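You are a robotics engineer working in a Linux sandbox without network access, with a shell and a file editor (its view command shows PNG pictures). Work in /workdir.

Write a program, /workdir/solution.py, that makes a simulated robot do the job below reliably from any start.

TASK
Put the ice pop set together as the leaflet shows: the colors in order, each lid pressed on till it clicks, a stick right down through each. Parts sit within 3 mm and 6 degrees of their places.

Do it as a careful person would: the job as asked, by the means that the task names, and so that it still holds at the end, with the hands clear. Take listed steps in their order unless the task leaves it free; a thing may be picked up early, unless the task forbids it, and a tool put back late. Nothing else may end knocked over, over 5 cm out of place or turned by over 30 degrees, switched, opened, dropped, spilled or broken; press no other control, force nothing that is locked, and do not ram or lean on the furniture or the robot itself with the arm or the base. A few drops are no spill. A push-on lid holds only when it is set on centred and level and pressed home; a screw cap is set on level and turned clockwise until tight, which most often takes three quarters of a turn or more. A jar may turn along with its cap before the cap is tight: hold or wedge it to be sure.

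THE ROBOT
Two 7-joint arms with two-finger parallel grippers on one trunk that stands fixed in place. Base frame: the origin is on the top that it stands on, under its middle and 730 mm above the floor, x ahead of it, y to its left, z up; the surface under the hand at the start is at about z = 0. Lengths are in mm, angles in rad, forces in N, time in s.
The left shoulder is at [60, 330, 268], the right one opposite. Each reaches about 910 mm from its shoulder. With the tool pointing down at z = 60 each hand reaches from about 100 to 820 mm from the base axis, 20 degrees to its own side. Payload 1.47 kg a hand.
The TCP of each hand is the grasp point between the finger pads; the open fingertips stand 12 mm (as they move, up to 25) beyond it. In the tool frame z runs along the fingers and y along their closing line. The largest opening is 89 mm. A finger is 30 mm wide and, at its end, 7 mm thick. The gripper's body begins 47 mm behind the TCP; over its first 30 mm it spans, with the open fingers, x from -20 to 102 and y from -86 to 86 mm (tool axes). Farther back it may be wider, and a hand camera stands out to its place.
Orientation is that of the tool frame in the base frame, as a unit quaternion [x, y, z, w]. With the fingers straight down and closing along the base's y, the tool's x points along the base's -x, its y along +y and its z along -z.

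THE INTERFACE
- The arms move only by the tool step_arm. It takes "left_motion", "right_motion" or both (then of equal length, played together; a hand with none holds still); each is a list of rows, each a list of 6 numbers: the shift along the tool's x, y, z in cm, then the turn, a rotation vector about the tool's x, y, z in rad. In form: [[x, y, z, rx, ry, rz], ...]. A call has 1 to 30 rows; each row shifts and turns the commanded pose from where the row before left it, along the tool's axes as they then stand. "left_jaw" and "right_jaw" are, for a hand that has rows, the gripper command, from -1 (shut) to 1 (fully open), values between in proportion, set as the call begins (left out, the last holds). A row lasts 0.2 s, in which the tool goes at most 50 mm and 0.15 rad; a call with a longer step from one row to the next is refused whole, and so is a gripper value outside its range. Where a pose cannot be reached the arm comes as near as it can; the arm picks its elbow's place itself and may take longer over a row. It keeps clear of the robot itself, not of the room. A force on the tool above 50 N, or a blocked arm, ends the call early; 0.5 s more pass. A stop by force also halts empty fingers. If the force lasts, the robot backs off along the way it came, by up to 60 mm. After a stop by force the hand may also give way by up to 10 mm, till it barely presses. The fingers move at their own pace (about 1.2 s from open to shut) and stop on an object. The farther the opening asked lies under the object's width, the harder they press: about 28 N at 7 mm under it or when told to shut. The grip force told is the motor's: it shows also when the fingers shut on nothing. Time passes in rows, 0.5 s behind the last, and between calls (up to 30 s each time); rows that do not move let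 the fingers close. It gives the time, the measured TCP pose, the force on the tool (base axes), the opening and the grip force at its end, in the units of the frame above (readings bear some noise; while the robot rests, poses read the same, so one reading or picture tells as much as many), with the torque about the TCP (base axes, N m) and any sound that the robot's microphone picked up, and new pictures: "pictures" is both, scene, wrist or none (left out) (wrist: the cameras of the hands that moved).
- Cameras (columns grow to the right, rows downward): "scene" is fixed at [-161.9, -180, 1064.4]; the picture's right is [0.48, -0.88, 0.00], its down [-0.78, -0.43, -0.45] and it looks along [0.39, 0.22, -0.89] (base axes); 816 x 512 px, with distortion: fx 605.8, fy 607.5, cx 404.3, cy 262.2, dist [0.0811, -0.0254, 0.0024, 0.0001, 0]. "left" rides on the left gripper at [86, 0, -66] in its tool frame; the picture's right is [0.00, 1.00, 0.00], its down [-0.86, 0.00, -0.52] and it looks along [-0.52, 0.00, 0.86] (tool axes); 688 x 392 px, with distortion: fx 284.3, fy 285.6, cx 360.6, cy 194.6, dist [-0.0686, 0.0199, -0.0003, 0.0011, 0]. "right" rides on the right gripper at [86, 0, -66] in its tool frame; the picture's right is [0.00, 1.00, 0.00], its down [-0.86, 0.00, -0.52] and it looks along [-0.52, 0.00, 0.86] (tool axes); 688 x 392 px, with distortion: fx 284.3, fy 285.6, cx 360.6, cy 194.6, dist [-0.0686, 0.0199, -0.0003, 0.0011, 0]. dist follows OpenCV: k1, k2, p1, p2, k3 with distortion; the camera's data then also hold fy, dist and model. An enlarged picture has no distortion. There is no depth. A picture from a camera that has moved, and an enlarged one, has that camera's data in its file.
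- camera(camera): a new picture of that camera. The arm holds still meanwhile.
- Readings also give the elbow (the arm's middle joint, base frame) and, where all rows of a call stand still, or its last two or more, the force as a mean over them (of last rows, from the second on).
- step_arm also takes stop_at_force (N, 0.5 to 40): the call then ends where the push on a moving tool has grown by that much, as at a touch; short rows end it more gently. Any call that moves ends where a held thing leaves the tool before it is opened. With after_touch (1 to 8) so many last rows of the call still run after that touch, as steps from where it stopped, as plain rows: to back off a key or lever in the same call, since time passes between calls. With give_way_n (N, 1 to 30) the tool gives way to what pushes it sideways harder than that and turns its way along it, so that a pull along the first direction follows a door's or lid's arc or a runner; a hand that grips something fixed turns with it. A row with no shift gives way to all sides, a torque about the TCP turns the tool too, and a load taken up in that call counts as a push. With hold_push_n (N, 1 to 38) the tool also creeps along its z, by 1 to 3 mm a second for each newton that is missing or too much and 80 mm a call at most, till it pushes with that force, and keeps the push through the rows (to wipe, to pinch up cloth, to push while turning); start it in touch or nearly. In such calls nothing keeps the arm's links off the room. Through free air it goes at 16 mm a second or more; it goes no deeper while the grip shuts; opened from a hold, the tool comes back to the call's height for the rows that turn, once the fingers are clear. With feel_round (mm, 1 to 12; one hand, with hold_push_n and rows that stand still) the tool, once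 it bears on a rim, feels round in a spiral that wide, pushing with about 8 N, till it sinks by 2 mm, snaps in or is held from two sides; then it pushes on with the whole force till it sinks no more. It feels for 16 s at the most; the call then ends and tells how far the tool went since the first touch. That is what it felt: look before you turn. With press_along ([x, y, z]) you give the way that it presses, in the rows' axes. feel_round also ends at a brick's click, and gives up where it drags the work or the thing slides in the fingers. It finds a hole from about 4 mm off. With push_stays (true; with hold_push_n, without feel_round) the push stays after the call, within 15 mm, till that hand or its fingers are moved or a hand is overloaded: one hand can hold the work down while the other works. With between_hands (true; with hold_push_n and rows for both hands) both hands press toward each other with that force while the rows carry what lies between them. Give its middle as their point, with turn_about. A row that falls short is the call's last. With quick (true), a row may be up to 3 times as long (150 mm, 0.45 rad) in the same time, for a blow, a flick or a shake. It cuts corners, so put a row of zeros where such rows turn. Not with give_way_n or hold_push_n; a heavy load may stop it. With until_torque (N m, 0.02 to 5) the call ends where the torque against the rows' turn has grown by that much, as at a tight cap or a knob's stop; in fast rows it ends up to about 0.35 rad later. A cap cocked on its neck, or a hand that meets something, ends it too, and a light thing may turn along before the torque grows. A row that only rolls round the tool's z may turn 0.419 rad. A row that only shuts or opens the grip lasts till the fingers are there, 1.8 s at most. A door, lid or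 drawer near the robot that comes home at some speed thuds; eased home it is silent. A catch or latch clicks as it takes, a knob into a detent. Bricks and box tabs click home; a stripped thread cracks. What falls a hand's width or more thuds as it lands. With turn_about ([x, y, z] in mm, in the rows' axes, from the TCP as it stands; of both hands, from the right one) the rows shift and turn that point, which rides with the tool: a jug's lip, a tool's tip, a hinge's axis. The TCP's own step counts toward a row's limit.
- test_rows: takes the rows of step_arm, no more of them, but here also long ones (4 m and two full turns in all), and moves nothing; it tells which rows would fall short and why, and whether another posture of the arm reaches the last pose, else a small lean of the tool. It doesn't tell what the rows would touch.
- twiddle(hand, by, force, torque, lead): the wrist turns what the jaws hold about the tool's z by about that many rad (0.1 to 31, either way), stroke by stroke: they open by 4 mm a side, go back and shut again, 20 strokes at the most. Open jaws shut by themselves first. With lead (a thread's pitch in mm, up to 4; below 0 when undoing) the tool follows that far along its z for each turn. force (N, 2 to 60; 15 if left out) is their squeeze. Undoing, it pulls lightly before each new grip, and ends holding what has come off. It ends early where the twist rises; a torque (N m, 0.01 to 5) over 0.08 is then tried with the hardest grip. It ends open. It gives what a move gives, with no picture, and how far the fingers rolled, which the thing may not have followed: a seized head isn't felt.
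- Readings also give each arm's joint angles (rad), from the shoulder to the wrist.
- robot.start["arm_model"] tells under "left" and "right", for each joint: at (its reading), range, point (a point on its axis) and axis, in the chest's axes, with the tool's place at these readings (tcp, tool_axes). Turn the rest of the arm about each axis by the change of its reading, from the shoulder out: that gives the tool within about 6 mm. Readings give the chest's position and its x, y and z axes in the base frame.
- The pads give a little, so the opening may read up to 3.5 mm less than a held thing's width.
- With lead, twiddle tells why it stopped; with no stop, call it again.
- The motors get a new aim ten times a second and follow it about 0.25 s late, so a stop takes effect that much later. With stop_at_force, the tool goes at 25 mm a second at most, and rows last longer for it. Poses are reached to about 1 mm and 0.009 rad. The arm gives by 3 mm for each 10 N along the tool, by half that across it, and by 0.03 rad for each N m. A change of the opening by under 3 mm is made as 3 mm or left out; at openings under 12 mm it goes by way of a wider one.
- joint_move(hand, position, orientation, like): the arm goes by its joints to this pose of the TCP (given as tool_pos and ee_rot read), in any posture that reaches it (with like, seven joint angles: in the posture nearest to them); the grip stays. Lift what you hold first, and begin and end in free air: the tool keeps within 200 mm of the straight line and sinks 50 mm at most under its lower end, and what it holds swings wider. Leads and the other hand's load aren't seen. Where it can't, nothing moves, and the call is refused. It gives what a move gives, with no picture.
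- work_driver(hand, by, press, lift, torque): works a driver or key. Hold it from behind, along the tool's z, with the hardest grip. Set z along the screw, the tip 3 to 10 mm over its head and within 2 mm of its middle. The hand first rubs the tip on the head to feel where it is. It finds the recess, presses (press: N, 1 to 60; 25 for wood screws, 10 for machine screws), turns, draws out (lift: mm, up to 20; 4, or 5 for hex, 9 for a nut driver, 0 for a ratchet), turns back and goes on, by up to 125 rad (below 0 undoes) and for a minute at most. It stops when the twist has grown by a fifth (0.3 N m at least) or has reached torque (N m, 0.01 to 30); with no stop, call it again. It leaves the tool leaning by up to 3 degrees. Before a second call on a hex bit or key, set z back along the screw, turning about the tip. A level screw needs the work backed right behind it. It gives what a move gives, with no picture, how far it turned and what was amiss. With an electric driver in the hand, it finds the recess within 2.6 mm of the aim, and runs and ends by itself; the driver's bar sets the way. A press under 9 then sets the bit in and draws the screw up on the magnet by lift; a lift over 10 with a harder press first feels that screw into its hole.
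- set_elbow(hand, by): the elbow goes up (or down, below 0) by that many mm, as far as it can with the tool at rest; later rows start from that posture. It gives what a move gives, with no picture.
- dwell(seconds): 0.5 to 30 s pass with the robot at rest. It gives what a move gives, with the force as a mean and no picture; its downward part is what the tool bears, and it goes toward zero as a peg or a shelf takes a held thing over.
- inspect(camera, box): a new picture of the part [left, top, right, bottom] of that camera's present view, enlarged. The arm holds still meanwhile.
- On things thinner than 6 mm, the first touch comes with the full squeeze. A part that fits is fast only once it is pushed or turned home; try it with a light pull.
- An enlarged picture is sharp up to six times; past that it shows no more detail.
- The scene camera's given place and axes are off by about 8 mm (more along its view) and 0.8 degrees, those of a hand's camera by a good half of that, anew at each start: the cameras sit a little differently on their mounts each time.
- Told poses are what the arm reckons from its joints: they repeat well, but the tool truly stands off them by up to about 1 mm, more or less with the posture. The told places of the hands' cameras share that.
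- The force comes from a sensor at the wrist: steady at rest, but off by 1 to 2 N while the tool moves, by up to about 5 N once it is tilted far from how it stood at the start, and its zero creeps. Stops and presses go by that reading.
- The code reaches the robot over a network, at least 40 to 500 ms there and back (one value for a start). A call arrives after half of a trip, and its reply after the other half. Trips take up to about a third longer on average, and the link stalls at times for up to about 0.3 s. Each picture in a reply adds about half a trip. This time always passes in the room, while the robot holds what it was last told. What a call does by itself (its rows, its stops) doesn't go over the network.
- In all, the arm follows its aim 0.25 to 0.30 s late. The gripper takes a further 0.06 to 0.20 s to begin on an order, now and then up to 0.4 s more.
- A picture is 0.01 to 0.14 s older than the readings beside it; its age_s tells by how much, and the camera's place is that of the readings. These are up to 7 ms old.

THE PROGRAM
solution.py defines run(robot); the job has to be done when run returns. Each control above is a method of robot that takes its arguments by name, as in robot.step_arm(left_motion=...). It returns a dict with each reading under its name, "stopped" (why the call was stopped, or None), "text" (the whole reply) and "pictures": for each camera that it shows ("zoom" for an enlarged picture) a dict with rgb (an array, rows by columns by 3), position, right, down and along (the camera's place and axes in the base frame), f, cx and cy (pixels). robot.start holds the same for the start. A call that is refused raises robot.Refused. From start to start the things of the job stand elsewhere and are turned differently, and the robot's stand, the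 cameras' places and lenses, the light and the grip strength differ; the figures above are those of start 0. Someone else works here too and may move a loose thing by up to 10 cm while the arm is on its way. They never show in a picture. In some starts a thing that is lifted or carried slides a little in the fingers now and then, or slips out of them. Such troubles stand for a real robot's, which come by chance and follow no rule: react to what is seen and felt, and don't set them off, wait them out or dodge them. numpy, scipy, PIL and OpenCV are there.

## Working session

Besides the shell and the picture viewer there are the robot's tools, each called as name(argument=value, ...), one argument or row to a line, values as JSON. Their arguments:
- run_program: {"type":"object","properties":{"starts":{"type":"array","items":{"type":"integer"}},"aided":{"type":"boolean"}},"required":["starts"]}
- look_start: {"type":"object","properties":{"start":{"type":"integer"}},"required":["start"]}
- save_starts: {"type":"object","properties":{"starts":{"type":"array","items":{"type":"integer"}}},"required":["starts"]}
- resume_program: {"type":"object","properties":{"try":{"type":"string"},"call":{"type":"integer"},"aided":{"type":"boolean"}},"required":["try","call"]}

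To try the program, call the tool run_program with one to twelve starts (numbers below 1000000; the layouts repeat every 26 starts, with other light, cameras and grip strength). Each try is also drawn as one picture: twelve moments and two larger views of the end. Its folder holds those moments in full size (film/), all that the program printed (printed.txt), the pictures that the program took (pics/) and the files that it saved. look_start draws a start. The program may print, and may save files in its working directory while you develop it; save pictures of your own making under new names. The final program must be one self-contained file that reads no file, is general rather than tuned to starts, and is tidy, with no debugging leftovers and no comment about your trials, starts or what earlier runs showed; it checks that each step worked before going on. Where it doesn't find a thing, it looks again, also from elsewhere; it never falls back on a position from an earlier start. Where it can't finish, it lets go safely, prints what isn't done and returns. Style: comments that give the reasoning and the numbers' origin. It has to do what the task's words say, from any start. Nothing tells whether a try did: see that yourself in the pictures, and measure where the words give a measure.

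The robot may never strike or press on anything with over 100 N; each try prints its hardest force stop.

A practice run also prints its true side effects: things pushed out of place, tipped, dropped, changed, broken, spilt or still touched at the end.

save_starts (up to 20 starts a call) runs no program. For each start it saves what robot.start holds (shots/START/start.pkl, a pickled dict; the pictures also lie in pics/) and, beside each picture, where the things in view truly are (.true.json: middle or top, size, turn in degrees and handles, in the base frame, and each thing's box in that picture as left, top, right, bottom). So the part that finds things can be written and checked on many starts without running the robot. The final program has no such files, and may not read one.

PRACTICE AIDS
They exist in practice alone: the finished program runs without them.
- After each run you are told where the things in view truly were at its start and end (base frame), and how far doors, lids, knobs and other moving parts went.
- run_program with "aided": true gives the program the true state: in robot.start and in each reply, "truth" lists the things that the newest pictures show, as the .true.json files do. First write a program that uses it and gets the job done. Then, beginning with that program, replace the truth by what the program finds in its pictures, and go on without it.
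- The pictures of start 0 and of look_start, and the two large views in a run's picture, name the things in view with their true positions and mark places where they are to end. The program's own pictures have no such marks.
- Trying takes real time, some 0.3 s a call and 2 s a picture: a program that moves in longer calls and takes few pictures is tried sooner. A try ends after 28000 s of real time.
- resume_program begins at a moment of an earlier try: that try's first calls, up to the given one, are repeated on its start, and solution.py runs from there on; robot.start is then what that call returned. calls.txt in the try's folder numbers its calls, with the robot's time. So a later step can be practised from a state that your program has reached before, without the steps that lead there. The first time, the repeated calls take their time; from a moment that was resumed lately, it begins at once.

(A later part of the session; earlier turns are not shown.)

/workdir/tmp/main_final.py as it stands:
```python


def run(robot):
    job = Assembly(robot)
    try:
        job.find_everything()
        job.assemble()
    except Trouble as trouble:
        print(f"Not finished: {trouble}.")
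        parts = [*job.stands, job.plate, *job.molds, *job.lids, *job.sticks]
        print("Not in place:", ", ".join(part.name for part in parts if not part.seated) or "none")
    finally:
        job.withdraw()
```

run_program(
  starts=[92,94,95,97,98,99,100,101,102,103],
)

```text
start 92: the program ran to its end; ended at 2086 s after 1364 calls; force stops 0; side effects: none; picture: runs/051_start92/film.png
truly, at the start (base frame, mm): drip tray middle [303.0, 174.0, 9.0], turned 97.0 degrees; end stand middle [316.0, 400.0, 41.0], turned -141.0 degrees; end stand middle [97.0, 444.0, 41.0], turned 177.0 degrees; rack plate middle [445.0, 130.0, 5.0], turned -96.0 degrees; red pop mold middle [240.0, 544.0, 40.0], turned 123.0 degrees; wooden stick middle [449.0, -71.0, 73.0], turned -99.0 degrees; orange pop mold middle [97.0, 563.0, 40.0], turned 152.0 degrees; wooden stick middle [443.0, -106.0, 73.0], turned -99.0 degrees; yellow pop mold middle [511.0, 418.0, 40.0], turned 121.0 degrees; wooden stick middle [437.0, -142.0, 73.0], turned -99.0 degrees; green pop mold middle [395.0, 586.0, 40.0], turned -123.0 degrees; wooden stick middle [432.0, -177.0, 73.0], turned -99.0 degrees; purple pop mold middle [433.0, 508.0, 40.0], turned -136.0 degrees; wooden stick middle [426.0, -213.0, 73.0], turned -99.0 degrees; red mold lid middle [342.0, -118.0, 12.0], turned -93.0 degrees; orange mold lid middle [115.0, -131.0, 12.0], turned -169.0 degrees
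truly, at the end (base frame, mm): drip tray middle [305.0, 174.0, 9.0], turned 97.0 degrees; end stand middle [321.0, 37.0, 45.0], turned 97.0 degrees; end stand middle [289.0, 311.0, 45.0], turned -83.0 degrees; rack plate middle [305.0, 173.0, 77.0], turned -83.0 degrees; red pop mold middle [317.0, 74.0, 60.0], turned 22.0 degrees; wooden stick middle [293.0, 273.0, 92.0], turned -65.0 degrees; orange pop mold middle [310.0, 124.0, 60.0], turned 22.0 degrees; wooden stick middle [298.0, 222.0, 92.0], turned -97.0 degrees; yellow pop mold middle [304.0, 174.0, 60.0], turned 38.0 degrees; wooden stick middle [303.0, 174.0, 91.0], turned -95.0 degrees; wooden stick middle [310.0, 124.0, 92.0], turned -94.0 degrees; purple pop mold middle [294.0, 273.0, 60.0], turned 170.0 degrees; wooden stick middle [317.0, 74.0, 92.0], turned -94.0 degrees; red mold lid middle [317.0, 74.0, 103.0], turned -59.0 degrees; orange mold lid middle [310.0, 124.0, 103.0], turned -90.0 degrees; yellow mold lid middle [304.0, 174.0, 103.0], turned 122.0 degrees

start 94: the program ran to its end; ended at 1370 s after 751 calls; force stops 0; side effects: none; picture: runs/051_start94/film.png
truly, at the start (base frame, mm): drip tray middle [297.0, 119.0, 9.0], turned -101.0 degrees; end stand middle [346.0, 355.0, 41.0], turned -44.0 degrees; end stand middle [553.0, 415.0, 41.0], turned -17.0 degrees; rack plate middle [420.0, 160.0, 5.0], turned -90.0 degrees; red pop mold middle [244.0, 465.0, 40.0], turned 102.0 degrees; wooden stick middle [381.0, -95.0, 73.0], turned -91.0 degrees; orange pop mold middle [169.0, 242.0, 40.0], turned -170.0 degrees; wooden stick middle [380.0, -131.0, 73.0], turned -91.0 degrees; yellow pop mold middle [176.0, 585.0, 40.0], turned -122.0 degrees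; wooden stick middle [380.0, -167.0, 73.0], turned -91.0 degrees; green pop mold middle [494.0, 142.0, 40.0], turned -99.0 degrees; wooden stick middle [380.0, -203.0, 73.0], turned -91.0 degrees; purple pop mold middle [433.0, 417.0, 40.0], turned -27.0 degrees; wooden stick middle [379.0, -239.0, 73.0], turned -91.0 degrees; red mold lid middle [281.0, -98.0, 12.0], turned -111.0 degrees; orange mold lid middle [68.0, -232.0, 12.0], turned -154.0 degrees
truly, at the end (base frame, mm): drip tray middle [297.0, 118.0, 9.0], turned -101.0 degrees; end stand middle [271.0, -18.0, 45.0], turned -101.0 degrees; end stand middle [323.0, 253.0, 45.0], turned -101.0 degrees; rack plate middle [298.0, 118.0, 77.0], turned 79.0 degrees; red pop mold middle [316.0, 216.0, 60.0], turned 65.0 degrees; wooden stick middle [278.0, 21.0, 92.0], turned -101.0 degrees; orange pop mold middle [307.0, 168.0, 60.0], turned 129.0 degrees; wooden stick middle [288.0, 69.0, 92.0], turned -42.0 degrees; yellow pop mold middle [297.0, 117.0, 60.0], turned 98.0 degrees; wooden stick middle [296.0, 117.0, 92.0], turned -40.0 degrees; green pop mold middle [289.0, 69.0, 60.0], turned -113.0 degrees; wooden stick middle [307.0, 167.0, 92.0], turned -23.0 degrees; purple pop mold middle [279.0, 20.0, 60.0], turned -86.0 degrees; wooden stick middle [315.0, 216.0, 92.0], turned -114.0 degrees; red mold lid middle [316.0, 216.0, 103.0], turned -75.0 degrees; orange mold lid middle [307.0, 168.0, 103.0], turned -171.0 degrees

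start 95: the program ran to its end; ended at 562 s after 285 calls; force stops 0; side effects: none; picture: runs/051_start95/film.png
truly, at the start (base frame, mm): drip tray middle [303.0, -24.0, 9.0], turned -86.0 degrees; end stand middle [147.0, 405.0, 41.0], turned -105.0 degrees; end stand middle [472.0, 229.0, 41.0], turned -130.0 degrees; rack plate middle [464.0, -19.0, 5.0], turned -85.0 degrees; red pop mold middle [344.0, 420.0, 40.0], turned -61.0 degrees; wooden stick middle [492.0, -218.0, 73.0], turned -112.0 degrees; orange pop mold middle [186.0, -18.0, 40.0], turned -51.0 degrees; wooden stick middle [478.0, -251.0, 73.0], turned -112.0 degrees; yellow pop mold middle [269.0, 192.0, 40.0], turned 109.0 degrees; wooden stick middle [465.0, -285.0, 73.0], turned -112.0 degrees; green pop mold middle [258.0, 342.0, 40.0], turned 104.0 degrees; wooden stick middle [451.0, -318.0, 73.0], turned -112.0 degrees; purple pop mold middle [165.0, 179.0, 40.0], turned 78.0 degrees; wooden stick middle [438.0, -351.0, 73.0], turned -112.0 degrees; red mold lid middle [303.0, -309.0, 12.0], turned -86.0 degrees; yellow mold lid middle [200.0, -287.0, 12.0], turned -81.0 degrees
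truly, at the end (base frame, mm): drip tray middle [303.0, -24.0, 9.0], turned -86.0 degrees; end stand middle [292.0, 113.0, 45.0], turned -86.0 degrees; end stand middle [314.0, -161.0, 45.0], turned 95.0 degrees; rack plate middle [216.0, -63.0, 5.0], turned -86.0 degrees; red pop mold middle [344.0, 420.0, 40.0], turned -61.0 degrees; wooden stick middle [492.0, -218.0, 73.0], turned -112.0 degrees; orange pop mold middle [440.0, 63.0, 18.0], turned -63.0 degrees; wooden stick middle [478.0, -251.0, 73.0], turned -112.0 degrees; yellow pop mold middle [269.0, 192.0, 40.0], turned 109.0 degrees; wooden stick middle [465.0, -285.0, 73.0], turned -112.0 degrees; green pop mold middle [258.0, 342.0, 40.0], turned 104.0 degrees; wooden stick middle [451.0, -318.0, 73.0], turned -112.0 degrees; purple pop mold middle [165.0, 179.0, 40.0], turned 78.0 degrees; wooden stick middle [438.0, -351.0, 73.0], turned -112.0 degrees; red mold lid middle [303.0, -309.0, 12.0], turned -86.0 degrees; leaflet middle [637.0, 89.0, 133.0], turned -89.0 degrees
 "solution.py", line 2386, in assemble
    part, plan = self.next_move(to_do)
                 ~~~~~~~~~~~~~~^^^^^^^
  File "solution.py", line 2353, in next_move
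    raise Blocked(f"no hand can take the {parts[0].name} to its place")
<run_path>.Blocked: no hand can take the rack plate to its place

start 97: the program ran to its end; ended at 1677 s after 905 calls; force stops 0; side effects: none; picture: runs/051_start97/film.png
truly, at the start (base frame, mm): drip tray middle [313.0, -119.0, 9.0], turned -92.0 degrees; end stand middle [449.0, 87.0, 41.0], turned 45.0 degrees; end stand middle [502.0, -147.0, 41.0], turned -7.0 degrees; rack plate middle [434.0, -123.0, 5.0], turned -87.0 degrees; wooden stick middle [509.0, -329.0, 73.0], turned -88.0 degrees; orange pop mold middle [432.0, 248.0, 40.0], turned 96.0 degrees; wooden stick middle [510.0, -365.0, 73.0], turned -88.0 degrees; yellow pop mold middle [301.0, 348.0, 40.0], turned -179.0 degrees; wooden stick middle [512.0, -401.0, 73.0], turned -88.0 degrees; wooden stick middle [513.0, -437.0, 73.0], turned -88.0 degrees; purple pop mold middle [150.0, 211.0, 40.0], turned 168.0 degrees; wooden stick middle [514.0, -473.0, 73.0], turned -88.0 degrees; red mold lid middle [410.0, -404.0, 12.0], turned -67.0 degrees; orange mold lid middle [208.0, -561.0, 12.0], turned -130.0 degrees; yellow mold lid middle [167.0, -465.0, 12.0], turned -114.0 degrees; green mold lid middle [187.0, -366.0, 12.0], turned 171.0 degrees
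truly, at the end (base frame, mm): drip tray middle [314.0, -119.0, 9.0], turned -92.0 degrees; end stand middle [319.0, 19.0, 45.0], turned -92.0 degrees; end stand middle [308.0, -257.0, 45.0], turned 88.0 degrees; rack plate middle [315.0, -119.0, 77.0], turned -92.0 degrees; red pop mold middle [318.0, -19.0, 60.0], turned 73.0 degrees; wooden stick middle [309.0, -219.0, 91.0], turned -81.0 degrees; orange pop mold middle [316.0, -69.0, 60.0], turned 13.0 degrees; wooden stick middle [312.0, -169.0, 92.0], turned -65.0 degrees; yellow pop mold middle [314.0, -119.0, 60.0], turned 103.0 degrees; wooden stick middle [314.0, -119.0, 92.0], turned -69.0 degrees; green pop mold middle [312.0, -169.0, 60.0], turned 15.0 degrees; wooden stick middle [317.0, -69.0, 92.0], turned -63.0 degrees; purple pop mold middle [310.0, -219.0, 60.0], turned -78.0 degrees; wooden stick middle [318.0, -19.0, 92.0], turned -63.0 degrees; red mold lid middle [318.0, -19.0, 103.0], turned -25.0 degrees; orange mold lid middle [316.0, -69.0, 103.0], turned -25.0 degrees

start 98: the program ran to its end; ended at 1318 s after 908 calls; force stops 0; side effects: none; picture: runs/051_start98/film.png
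truly, at the start (base frame, mm): drip tray middle [284.0, -53.0, 9.0], turned -101.0 degrees; end stand middle [177.0, -92.0, 41.0], turned -2.0 degrees; end stand middle [135.0, 466.0, 41.0], turned -152.0 degrees; rack plate middle [412.0, -54.0, 5.0], turned 90.0 degrees; red pop mold middle [454.0, 213.0, 40.0], turned -8.0 degrees; wooden stick middle [436.0, -259.0, 73.0], turned -89.0 degrees; orange pop mold middle [92.0, 213.0, 40.0], turned -55.0 degrees; wooden stick middle [436.0, -295.0, 73.0], turned -89.0 degrees; yellow pop mold middle [216.0, 260.0, 40.0], turned 42.0 degrees; wooden stick middle [436.0, -331.0, 73.0], turned -89.0 degrees; green pop mold middle [97.0, 122.0, 40.0], turned 55.0 degrees; wooden stick middle [437.0, -367.0, 73.0], turned -89.0 degrees; purple pop mold middle [590.0, 250.0, 40.0], turned 142.0 degrees; wooden stick middle [437.0, -403.0, 73.0], turned -89.0 degrees; red mold lid middle [244.0, -277.0, 12.0], turned -122.0 degrees; orange mold lid middle [114.0, -470.0, 12.0], turned -116.0 degrees
truly, at the end (base frame, mm): drip tray middle [284.0, -53.0, 9.0], turned -101.0 degrees; end stand middle [256.0, -188.0, 45.0], turned 79.0 degrees; end stand middle [310.0, 83.0, 45.0], turned -101.0 degrees; rack plate middle [283.0, -53.0, 77.0], turned 78.0 degrees; red pop mold middle [304.0, 44.0, 60.0], turned -52.0 degrees; wooden stick middle [262.0, -150.0, 92.0], turned -57.0 degrees; orange pop mold middle [293.0, -4.0, 60.0], turned 113.0 degrees; wooden stick middle [274.0, -102.0, 92.0], turned -86.0 degrees; yellow pop mold middle [284.0, -52.0, 60.0], turned 91.0 degrees; wooden stick middle [284.0, -52.0, 92.0], turned -53.0 degrees; green pop mold middle [274.0, -101.0, 60.0], turned 89.0 degrees;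 wooden stick middle [293.0, -4.0, 92.0], turned -36.0 degrees; purple pop mold middle [262.0, -150.0, 60.0], turned 63.0 degrees; wooden stick middle [304.0, 44.0, 92.0], turned -86.0 degrees; red mold lid middle [304.0, 44.0, 103.0], turned -127.0 degrees; orange mold lid middle [293.0, -4.0, 103.0], turned 47.0 degrees

start 99: the program ran to its end; ended at 1325 s after 844 calls; force stops 0; side effects: none; picture: runs/051_start99/film.png
truly, at the start (base frame, mm): drip tray middle [288.0, -162.0, 9.0], turned -95.0 degrees; end stand middle [90.0, 224.0, 41.0], turned 99.0 degrees; end stand middle [347.0, 244.0, 41.0], turned 96.0 degrees; rack plate middle [420.0, -74.0, 5.0], turned -82.0 degrees; red pop mold middle [56.0, -117.0, 40.0], turned -117.0 degrees; wooden stick middle [403.0, -375.0, 73.0], turned -78.0 degrees; orange pop mold middle [261.0, 152.0, 40.0], turned -129.0 degrees; wooden stick middle [410.0, -410.0, 73.0], turned -78.0 degrees; yellow pop mold middle [233.0, 340.0, 40.0], turned -88.0 degrees; wooden stick middle [418.0, -445.0, 73.0], turned -78.0 degrees; green pop mold middle [360.0, 181.0, 40.0], turned 64.0 degrees; wooden stick middle [425.0, -480.0, 73.0], turned -78.0 degrees; purple pop mold middle [494.0, 138.0, 40.0], turned -49.0 degrees; wooden stick middle [433.0, -515.0, 73.0], turned -78.0 degrees; red mold lid middle [309.0, -451.0, 12.0], turned -89.0 degrees; orange mold lid middle [181.0, -663.0, 12.0], turned 163.0 degrees
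truly, at the end (base frame, mm): drip tray middle [288.0, -162.0, 9.0], turned -95.0 degrees; end stand middle [276.0, -299.0, 45.0], turned -95.0 degrees; end stand middle [299.0, -24.0, 45.0], turned 85.0 degrees; rack plate middle [287.0, -162.0, 77.0], turned -95.0 degrees; red pop mold middle [295.0, -61.0, 60.0], turned -103.0 degrees; wooden stick middle [278.0, -261.0, 92.0], turned -71.0 degrees; orange pop mold middle [290.0, -111.0, 60.0], turned -110.0 degrees; wooden stick middle [283.0, -211.0, 92.0], turned -84.0 degrees; yellow pop mold middle [286.0, -162.0, 60.0], turned 38.0 degrees; wooden stick middle [286.0, -161.0, 92.0], turned -66.0 degrees; green pop mold middle [283.0, -211.0, 60.0], turned -8.0 degrees; wooden stick middle [289.0, -111.0, 92.0], turned -64.0 degrees; purple pop mold middle [278.0, -261.0, 60.0], turned -104.0 degrees; wooden stick middle [294.0, -61.0, 92.0], turned -68.0 degrees; red mold lid middle [295.0, -61.0, 103.0], turned 30.0 degrees; orange mold lid middle [290.0, -111.0, 103.0], turned -86.0 degrees

start 100: the program ran to its end; ended at 1262 s after 838 calls; force stops 0; side effects: none; picture: runs/051_start100/film.png
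truly, at the start (base frame, mm): drip tray middle [191.0, 148.0, 9.0], turned 98.0 degrees; end stand middle [255.0, 446.0, 41.0], turned -171.0 degrees; end stand middle [173.0, 387.0, 41.0], turned -83.0 degrees; rack plate middle [403.0, 172.0, 5.0], turned -89.0 degrees; red pop mold middle [263.0, 531.0, 40.0], turned 92.0 degrees; wooden stick middle [444.0, -45.0, 73.0], turned -90.0 degrees; orange pop mold middle [388.0, 624.0, 40.0], turned 104.0 degrees; wooden stick middle [444.0, -81.0, 73.0], turned -90.0 degrees; yellow pop mold middle [70.0, 535.0, 40.0], turned 81.0 degrees; wooden stick middle [444.0, -117.0, 73.0], turned -90.0 degrees; green pop mold middle [439.0, 471.0, 40.0], turned -59.0 degrees; wooden stick middle [444.0, -153.0, 73.0], turned -90.0 degrees; purple pop mold middle [325.0, 311.0, 40.0], turned 144.0 degrees; wooden stick middle [443.0, -189.0, 73.0], turned -90.0 degrees; red mold lid middle [286.0, -89.0, 12.0], turned -123.0 degrees; yellow mold lid middle [272.0, -201.0, 12.0], turned -161.0 degrees
truly, at the end (base frame, mm): drip tray middle [192.0, 148.0, 9.0], turned 98.0 degrees; end stand middle [173.0, 285.0, 45.0], turned -82.0 degrees; end stand middle [211.0, 12.0, 45.0], turned -82.0 degrees; rack plate middle [192.0, 149.0, 77.0], turned 98.0 degrees; red pop mold middle [205.0, 50.0, 60.0], turned -37.0 degrees; wooden stick middle [177.0, 247.0, 92.0], turned -82.0 degrees; orange pop mold middle [198.0, 100.0, 60.0], turned 1.0 degrees; wooden stick middle [184.0, 198.0, 92.0], turned -172.0 degrees; yellow pop mold middle [192.0, 148.0, 60.0], turned -67.0 degrees; wooden stick middle [192.0, 148.0, 92.0], turned -111.0 degrees; green pop mold middle [185.0, 198.0, 60.0], turned -140.0 degrees; wooden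 stick middle [198.0, 100.0, 92.0], turned -113.0 degrees; purple pop mold middle [177.0, 246.0, 60.0], turned 110.0 degrees; wooden stick middle [205.0, 50.0, 92.0], turned -113.0 degrees; red mold lid middle [205.0, 50.0, 103.0], turned -135.0 degrees; orange mold lid middle [198.0, 100.0, 103.0], turned -52.0 degrees

start 101: the program ran to its end; ended at 1401 s after 827 calls; force stops 0; side effects: none; picture: runs/051_start101/film.png
truly, at the start (base frame, mm): drip tray middle [321.0, -33.0, 9.0], turned -91.0 degrees; end stand middle [437.0, 209.0, 41.0], turned 164.0 degrees; rack plate middle [445.0, -40.0, 5.0], turned -92.0 degrees; red pop mold middle [451.0, 423.0, 40.0], turned 170.0 degrees; wooden stick middle [410.0, -265.0, 73.0], turned -76.0 degrees; orange pop mold middle [171.0, 90.0, 40.0], turned -13.0 degrees; wooden stick middle [418.0, -300.0, 73.0], turned -76.0 degrees; yellow pop mold middle [184.0, 162.0, 40.0], turned 38.0 degrees; wooden stick middle [427.0, -335.0, 73.0], turned -76.0 degrees; green pop mold middle [168.0, 377.0, 40.0], turned 75.0 degrees; wooden stick middle [436.0, -370.0, 73.0], turned -76.0 degrees; purple pop mold middle [320.0, 205.0, 40.0], turned 116.0 degrees; wooden stick middle [445.0, -405.0, 73.0], turned -76.0 degrees; red mold lid middle [326.0, -241.0, 12.0], turned -74.0 degrees; orange mold lid middle [216.0, -495.0, 12.0], turned -60.0 degrees; yellow mold lid middle [328.0, -317.0, 12.0], turned 21.0 degrees
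truly, at the end (base frame, mm): drip tray middle [321.0, -33.0, 9.0], turned -91.0 degrees; end stand middle [318.0, -171.0, 45.0], turned -91.0 degrees; end stand middle [324.0, 105.0, 45.0], turned 89.0 degrees; rack plate middle [322.0, -33.0, 77.0], turned -91.0 degrees; red pop mold middle [324.0, 67.0, 60.0], turned 92.0 degrees; wooden stick middle [318.0, -132.0, 92.0], turned -45.0 degrees; orange pop mold middle [322.0, 17.0, 60.0], turned -2.0 degrees; wooden stick middle [320.0, -82.0, 92.0], turned -75.0 degrees; yellow pop mold middle [321.0, -32.0, 60.0], turned 49.0 degrees; wooden stick middle [321.0, -32.0, 92.0], turned -74.0 degrees; green pop mold middle [320.0, -82.0, 60.0], turned -46.0 degrees; wooden stick middle [322.0, 16.0, 92.0], turned -75.0 degrees; purple pop mold middle [318.0, -132.0, 60.0], turned 142.0 degrees; wooden stick middle [324.0, 66.0, 92.0], turned -76.0 degrees; red mold lid middle [324.0, 67.0, 103.0], turned -76.0 degrees; orange mold lid middle [322.0, 17.0, 103.0], turned 63.0 degrees

start 102: the program ran to its end; ended at 1265 s after 833 calls; force stops 0; side effects: none; picture: runs/051_start102/film.png
truly, at the start (base frame, mm): drip tray middle [313.0, 80.0, 9.0], turned -93.0 degrees; end stand middle [402.0, -69.0, 41.0], turned 172.0 degrees; end stand middle [388.0, 295.0, 41.0], turned 27.0 degrees; rack plate middle [473.0, -29.0, 5.0], turned -89.0 degrees; red pop mold middle [138.0, 148.0, 40.0], turned 173.0 degrees; wooden stick middle [389.0, -166.0, 73.0], turned -88.0 degrees; orange pop mold middle [192.0, 71.0, 40.0], turned 79.0 degrees; wooden stick middle [390.0, -202.0, 73.0], turned -88.0 degrees; yellow pop mold middle [229.0, 359.0, 40.0], turned -19.0 degrees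; wooden stick middle [391.0, -238.0, 73.0], turned -88.0 degrees; green pop mold middle [250.0, 550.0, 40.0], turned 113.0 degrees; wooden stick middle [392.0, -274.0, 73.0], turned -88.0 degrees; purple pop mold middle [464.0, 326.0, 40.0], turned -10.0 degrees; wooden stick middle [393.0, -310.0, 73.0], turned -88.0 degrees; red mold lid middle [285.0, -209.0, 12.0], turned -57.0 degrees; orange mold lid middle [280.0, -362.0, 12.0], turned 18.0 degrees
truly, at the end (base frame, mm): drip tray middle [315.0, 80.0, 9.0], turned -93.0 degrees; end stand middle [308.0, -57.0, 45.0], turned 87.0 degrees; end stand middle [321.0, 218.0, 45.0], turned -93.0 degrees; rack plate middle [315.0, 80.0, 77.0], turned -93.0 degrees; red pop mold middle [320.0, 181.0, 60.0], turned 174.0 degrees; wooden stick middle [309.0, -19.0, 92.0], turned -77.0 degrees; orange pop mold middle [317.0, 130.0, 60.0], turned 104.0 degrees; wooden stick middle [312.0, 30.0, 92.0], turned -48.0 degrees; yellow pop mold middle [315.0, 80.0, 60.0], turned -134.0 degrees; wooden stick middle [315.0, 80.0, 92.0], turned -123.0 degrees; green pop mold middle [312.0, 30.0, 60.0], turned 6.0 degrees; wooden stick middle [317.0, 130.0, 92.0], turned -124.0 degrees; purple pop mold middle [310.0, -19.0, 60.0], turned -56.0 degrees; wooden stick middle [320.0, 181.0, 92.0], turned -118.0 degrees; red mold lid middle [320.0, 181.0, 103.0], turned -41.0 degrees; orange mold lid middle [317.0, 130.0, 103.0], turned 18.0 degrees

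start 103: the program ran to its end; ended at 1225 s after 802 calls; force stops 0; side effects: none; picture: runs/051_start103/film.png
truly, at the start (base frame, mm): drip tray middle [327.0, 73.0, 9.0], turned 82.0 degrees; end stand middle [199.0, -18.0, 41.0], turned 79.0 degrees; end stand middle [351.0, 289.0, 41.0], turned 69.0 degrees; rack plate middle [451.0, -67.0, 5.0], turned -87.0 degrees; red pop mold middle [243.0, 467.0, 40.0], turned -163.0 degrees; wooden stick middle [403.0, -256.0, 73.0], turned -91.0 degrees; orange pop mold middle [229.0, -151.0, 40.0], turned 78.0 degrees; wooden stick middle [402.0, -292.0, 73.0], turned -91.0 degrees; yellow pop mold middle [200.0, 178.0, 40.0], turned -27.0 degrees; wooden stick middle [402.0, -328.0, 73.0], turned -91.0 degrees; green pop mold middle [448.0, 175.0, 40.0], turned 82.0 degrees; wooden stick middle [402.0, -364.0, 73.0], turned -91.0 degrees; purple pop mold middle [447.0, 383.0, 40.0], turned 31.0 degrees; wooden stick middle [401.0, -400.0, 73.0], turned -91.0 degrees; red mold lid middle [325.0, -260.0, 12.0], turned -66.0 degrees; orange mold lid middle [73.0, -459.0, 12.0], turned -62.0 degrees
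truly, at the end (base frame, mm): drip tray middle [328.0, 73.0, 9.0], turned 82.0 degrees; end stand middle [308.0, -64.0, 45.0], turned 82.0 degrees; end stand middle [346.0, 210.0, 45.0], turned 82.0 degrees; rack plate middle [326.0, 72.0, 77.0], turned -98.0 degrees; red pop mold middle [313.0, -27.0, 60.0], turned 116.0 degrees; wooden stick middle [340.0, 172.0, 92.0], turned -38.0 degrees; orange pop mold middle [320.0, 23.0, 60.0], turned 55.0 degrees; wooden stick middle [332.0, 121.0, 92.0], turned -114.0 degrees; yellow pop mold middle [326.0, 73.0, 60.0], turned -22.0 degrees; wooden stick middle [325.0, 72.0, 92.0], turned -146.0 degrees; green pop mold middle [333.0, 122.0, 60.0], turned 96.0 degrees; wooden stick middle [320.0, 22.0, 92.0], turned -134.0 degrees; purple pop mold middle [340.0, 172.0, 60.0], turned -81.0 degrees; wooden stick middle [313.0, -28.0, 92.0], turned -114.0 degrees; red mold lid middle [313.0, -27.0, 103.0], turned 48.0 degrees; orange mold lid middle [320.0, 23.0, 103.0], turned 33.0 degrees
```

```bash
cd /workdir; python tmp/sm.py 051 | grep -v 'NUDGE' | awk '/SEEN/{n++; last=$0; next} {if(n){print "  rounds", n-1, last}; n=0; print}' | cut -c1-700
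```

```text
051_start100:  cal:plate 4 0.98 cal:plate 4 0.97 survey#66 a<-23 a<-30 rP> rM< oM< yM<-23 gM<-23 pM<-30 rL< oL<-30~!?!?!?!?!? oL> yL< gL>-15! pL<-23 i> i> i> i>-15 i<-15
  rounds 3   SEEN left [0.65, 0.49] [0.46, -0.12] [-0.53, -0.69] [0.01, -0.26] [-0.82, 0.67] [3.93, 3.13, 3.81, 4.0, 3.62]
   t 1234.7 cpu 128
051_start101:  cal:plate 4 0.98 cal:plate 4 0.98 survey#62 a> a< rP> rM< oM> yM> gM<-30 pM> rL< oL>-15~ oL> [#405 orange lid misfit] yL< gL< pL> i> i> i> i> i> [#698 stick misfit]
  rounds 2   SEEN right [-0.17, 1.04] [0.08, 0.24] [-0.42, 0.05] [-0.36, 0.6] [-0.15, -0.39] [4.0, 4.0, 3.97, 3.87, 3.9]
  low: id stand 0.49/0.52
   t 1370.0 cpu 111
051_start102:  cal:plate 4 0.95 cal:plate 4 0.97 survey#63 a< [#86 stand misfit] a> rP< rM> oM> yM<-30 gM< pM< rL< oL<15~ oL< yL>-30~ yL> [#470 yellow lid misfit] gL< pL<-23~ pL< i> i> i> i< i<
  rounds 1   SEEN left [-0.88, 1.31] [-0.34, 0.74] [-0.16, 1.2] [0.52, 0.45] [-0.05, 0.87] [4.0, 4.0, 3.8, 4.0, 4.0]
  low: #438 yellow lid 0.50
   t 1235.0 cpu 115
051_start103:  cal:plate 4 0.96 cal:plate 4 0.93 survey#63 a> [#94 stand misfit] a< rP> rM<-15 oM< yM> gM> pM< rL< oL>-30~ oL< yL> gL<-23~ gL< pL> i> i> i> i> i>
  rounds 2   SEEN right [-0.94, -0.07] [-0.35, -0.33] [-0.33, 1.07] [-0.59, 0.81] [0.42, 0.25] [4.0, 3.98, 3.83, 3.98, 4.0]
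   t 1193.9 cpu 111
051_start92:  cal:plate 4 0.94 cal:plate 4 0.97 survey#64 a< a<-45~? [#102 left hand cannot get down to stand] a<-30~ a<-30 [#144 stand DROP] a> [#182 stand missing] a> [#240 stand does not lie in hand as it should]!?!?!?!?!?!?!?!?!?!?!?!?!?!?!? a> [#327 stand missing] a> [#372 stand missing] a<-15 [#412 stand missing] a>45~! a> rP> [#533 rack plate misfit] rM< oM<-15 yM< gM< pM< rL< [#716 red lid misfit] oL< [#770 orange lid misfit] yL< gL> pL> i> i> i> i> i<
  rounds 5   SEEN left [-0.65, -1.18] [-0.64, -0.0] [-0.2, 0.71] [-0.94, 1.1] [-0.19, -0.59] [4.0, 3.99, 3.95, 4.0, 4.0]
  low: id orange mold 0.44/0.43; id orange mold 0.48/0.45; id stand 0.37/0.44; #178 stand 0.52; #178 stand 0.43; #182 stand 0.37; #182 stand 0.41; #218 stand 0.32; #233 stand 0.31; #233 stand 0.28; #233 stand 0.36; #236 stand 0.26; #236 stand 0.38; #236 stand 0.32
   t 2061.0 cpu 249
051_start94:  cal:plate 4 0.97 cal:plate 4 0.97 survey#64 a< a< rP> rM<-15 oM<-30 yM< gM< pM< rL> oL>-30~ oL> yL< gL> pL< [#530 purple lid misfit] i> i< i< i< i<
  rounds 1   SEEN left [-0.03, -0.0] [-0.78, 0.36] [1.49, 0.11] [0.13, 0.76] [-0.53, 0.39] [3.92, 3.92, 3.92, 3.88, 3.92]
   t 1335.9 cpu 112
051_start95:  cal:plate 4 0.98 cal:plate 4 0.97 survey#105 a<30! a< rP> [#188 rack plate DROP] oM>~ [#222 orange mold missing] oM>~
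  END #285 <run_path>.Blocked: no hand can take the rack plate to its place
  low: id stand 0.49/0.28; id rack plate 0.49/0.18; id stand 0.42/0.48
   t 561.3 cpu 146
051_start97:  cal:plate 4 0.98 cal:plate 4 0.94 survey#63 a> a< rP> [#142 rack plate DROP] rP> rM> oM< yM<-15 gM< pM<-30 rL> [#352 red lid missing] rL> oL> yL>-30~ yL> gL>-30~ gL< pL> i> i> i> i> i>
  rounds 2   SEEN right [-0.57, 1.16] [-0.77, 1.3] [-0.44, 1.08] [-0.23, 0.86] [-0.06, 0.87] [4.0, 4.0, 3.84, 3.66, 3.98]
  low: #568 green lid 0.48
   t 1642.3 cpu 144
051_start98:  cal:plate 4 1.00 cal:plate 4 0.99 survey#64 a<-23 [#78 stand DROP] a< a<-30~ a>~ a>60~! a< rP> [#254 rack plate missing] rP< rM< oM<-23 yM>-23 gM> pM< rL< oL>-30~ oL> [#551 orange lid DROP] oL> yL> gL>-30~ gL< pL> i> i> i> i> i>
  rounds 0   SEEN right [0.34, 1.11] [-0.66, 0.1] [-1.27, 0.99] [-0.44, 0.13] [0.23, -1.58] [4.0, 3.98, 4.0, 3.96, 3.96]
  low: id stand 0.47/0.59; id stand 0.47/0.68; #695 green lid 0.53
   t 1294.8 cpu 157
051_start99:  cal:plate 4 1.00 cal:plate 4 1.00 survey#84 a> a<-30 rP< rM< oM> yM>-23 gM< pM< rL> oL> yL>-23~ yL> gL>-30~ gL< pL> i> i> i> i> [#691 stick misfit] i> [#731 stick misfit]
  rounds 1   SEEN right [-1.04, -0.61] [-0.82, -1.47] [0.06, -0.35] [-0.88, -0.12] [-0.64, -0.43] [4.0, 3.9, 3.81, 3.67, 3.73]
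  low: id stand 0.48/0.37; id stand 0.37/0.61
   t 1295.7 cpu 121
```

```bash
cd /workdir; ls; ls src; wc -l src/*; ls runs | tail -15; cat final.sh; cat tmp/off.py; cat tmp/t70.py
```

```text
build.sh
final.sh
lib0.py
pics
probe.py
runs
shots
solution.py
src
start0
tmp
a_geometry.py
b_vision.py
c_fitting.py
d_finding.py
e_arms.py
f_robot.py
g_survey.py
h_planning.py
i_handling.py
k_job.py
z_dev.py
   335 src/a_geometry.py
   225 src/b_vision.py
   183 src/c_fitting.py
   147 src/d_finding.py
   238 src/e_arms.py
   251 src/f_robot.py
   281 src/g_survey.py
   284 src/h_planning.py
   356 src/i_handling.py
   152 src/k_job.py
    75 src/z_dev.py
  2527 total
050_start87
050_start88
050_start89
050_start90
050_start91
051_start100
051_start101
051_start102
051_start103
051_start92
051_start94
051_start95
051_start97
051_start98
051_start99
#!/bin/bash
cd /workdir
python - <<'PY'
import ast,glob,re
src=''.join(open(f).read() for f in sorted(glob.glob('src/[a-y]_*.py')))+open('tmp/main_final.py').read()
lines=src.split('\n'); drop=set()
for n in ast.walk(ast.parse(src)):
    if isinstance(n,ast.Expr) and isinstance(n.value,ast.Call) and getattr(n.value.func,'id','') in('note','keep','keep_case','checkpoint'):
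        drop|=set(range(n.lineno-1,n.end_lineno))
out='\n'.join(l for k,l in enumerate(lines) if k not in drop)
ast.parse(out); open('solution.py','w').write(out)
PY
python -m pyflakes solution.py; wc -l solution.py
# offline workplace from a checkpoint
exec(open('/workdir/tmp/dev.py').read())
def offline(path,cls=None):
    S=pickle.load(open(path,'rb'))
    class R:
        class Refused(Exception): pass
        start=dict(S['start'])
    R.start.update(S['readings'])
    w=(cls or Assembly)(R); w.sides=S['sides']
    for t,(n,p,s) in zip(w.things,S['things']): t.pose,t.seated=p,s
    for t,(b,f) in zip(w.things,S.get('more',[])): t.base,t.former=b and w.things[b],f
    w.stands=[w.things[k] for k in S['stands']]; w.floor=85
    d=os.path.dirname(path)
    for a,m in zip(w.arms,S['mounts']):
        a.mount=m; a.view=View(loadpic(sorted(glob.glob(d+'/pics/*_%s.png'%a.hand))[-1]),m,10)
    return w
def P(p): return np.round(np.r_[p[:3,3],Rotation.from_matrix(p[:3,:3]).as_euler('ZYX',degrees=True)]).astype(int).tolist()
exec(open('/workdir/tmp/simplan.py').read().split("if __name__")[0])
for cp,idx in (('048_start70/cp_064.pkl',None),('048_start70/cp_117.pkl',None),('045_start44/cp_06*',None)):
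    w=offline(glob.glob('/workdir/runs/'+cp)[0]); t=time.time()
    part=min(w.stands,key=lambda s:s.pose[0,3]); print(cp,P(part.pose))
    ways=w.ways_to(part,part.pose,True); print('%.0fs'%(time.time()-t),[(round(p.cost),p.arm.hand[0],p.grip.width,p.grip.tilt,p.grip.slant,P(p.pick)) for p in ways][:12])
print(w.sides)
```

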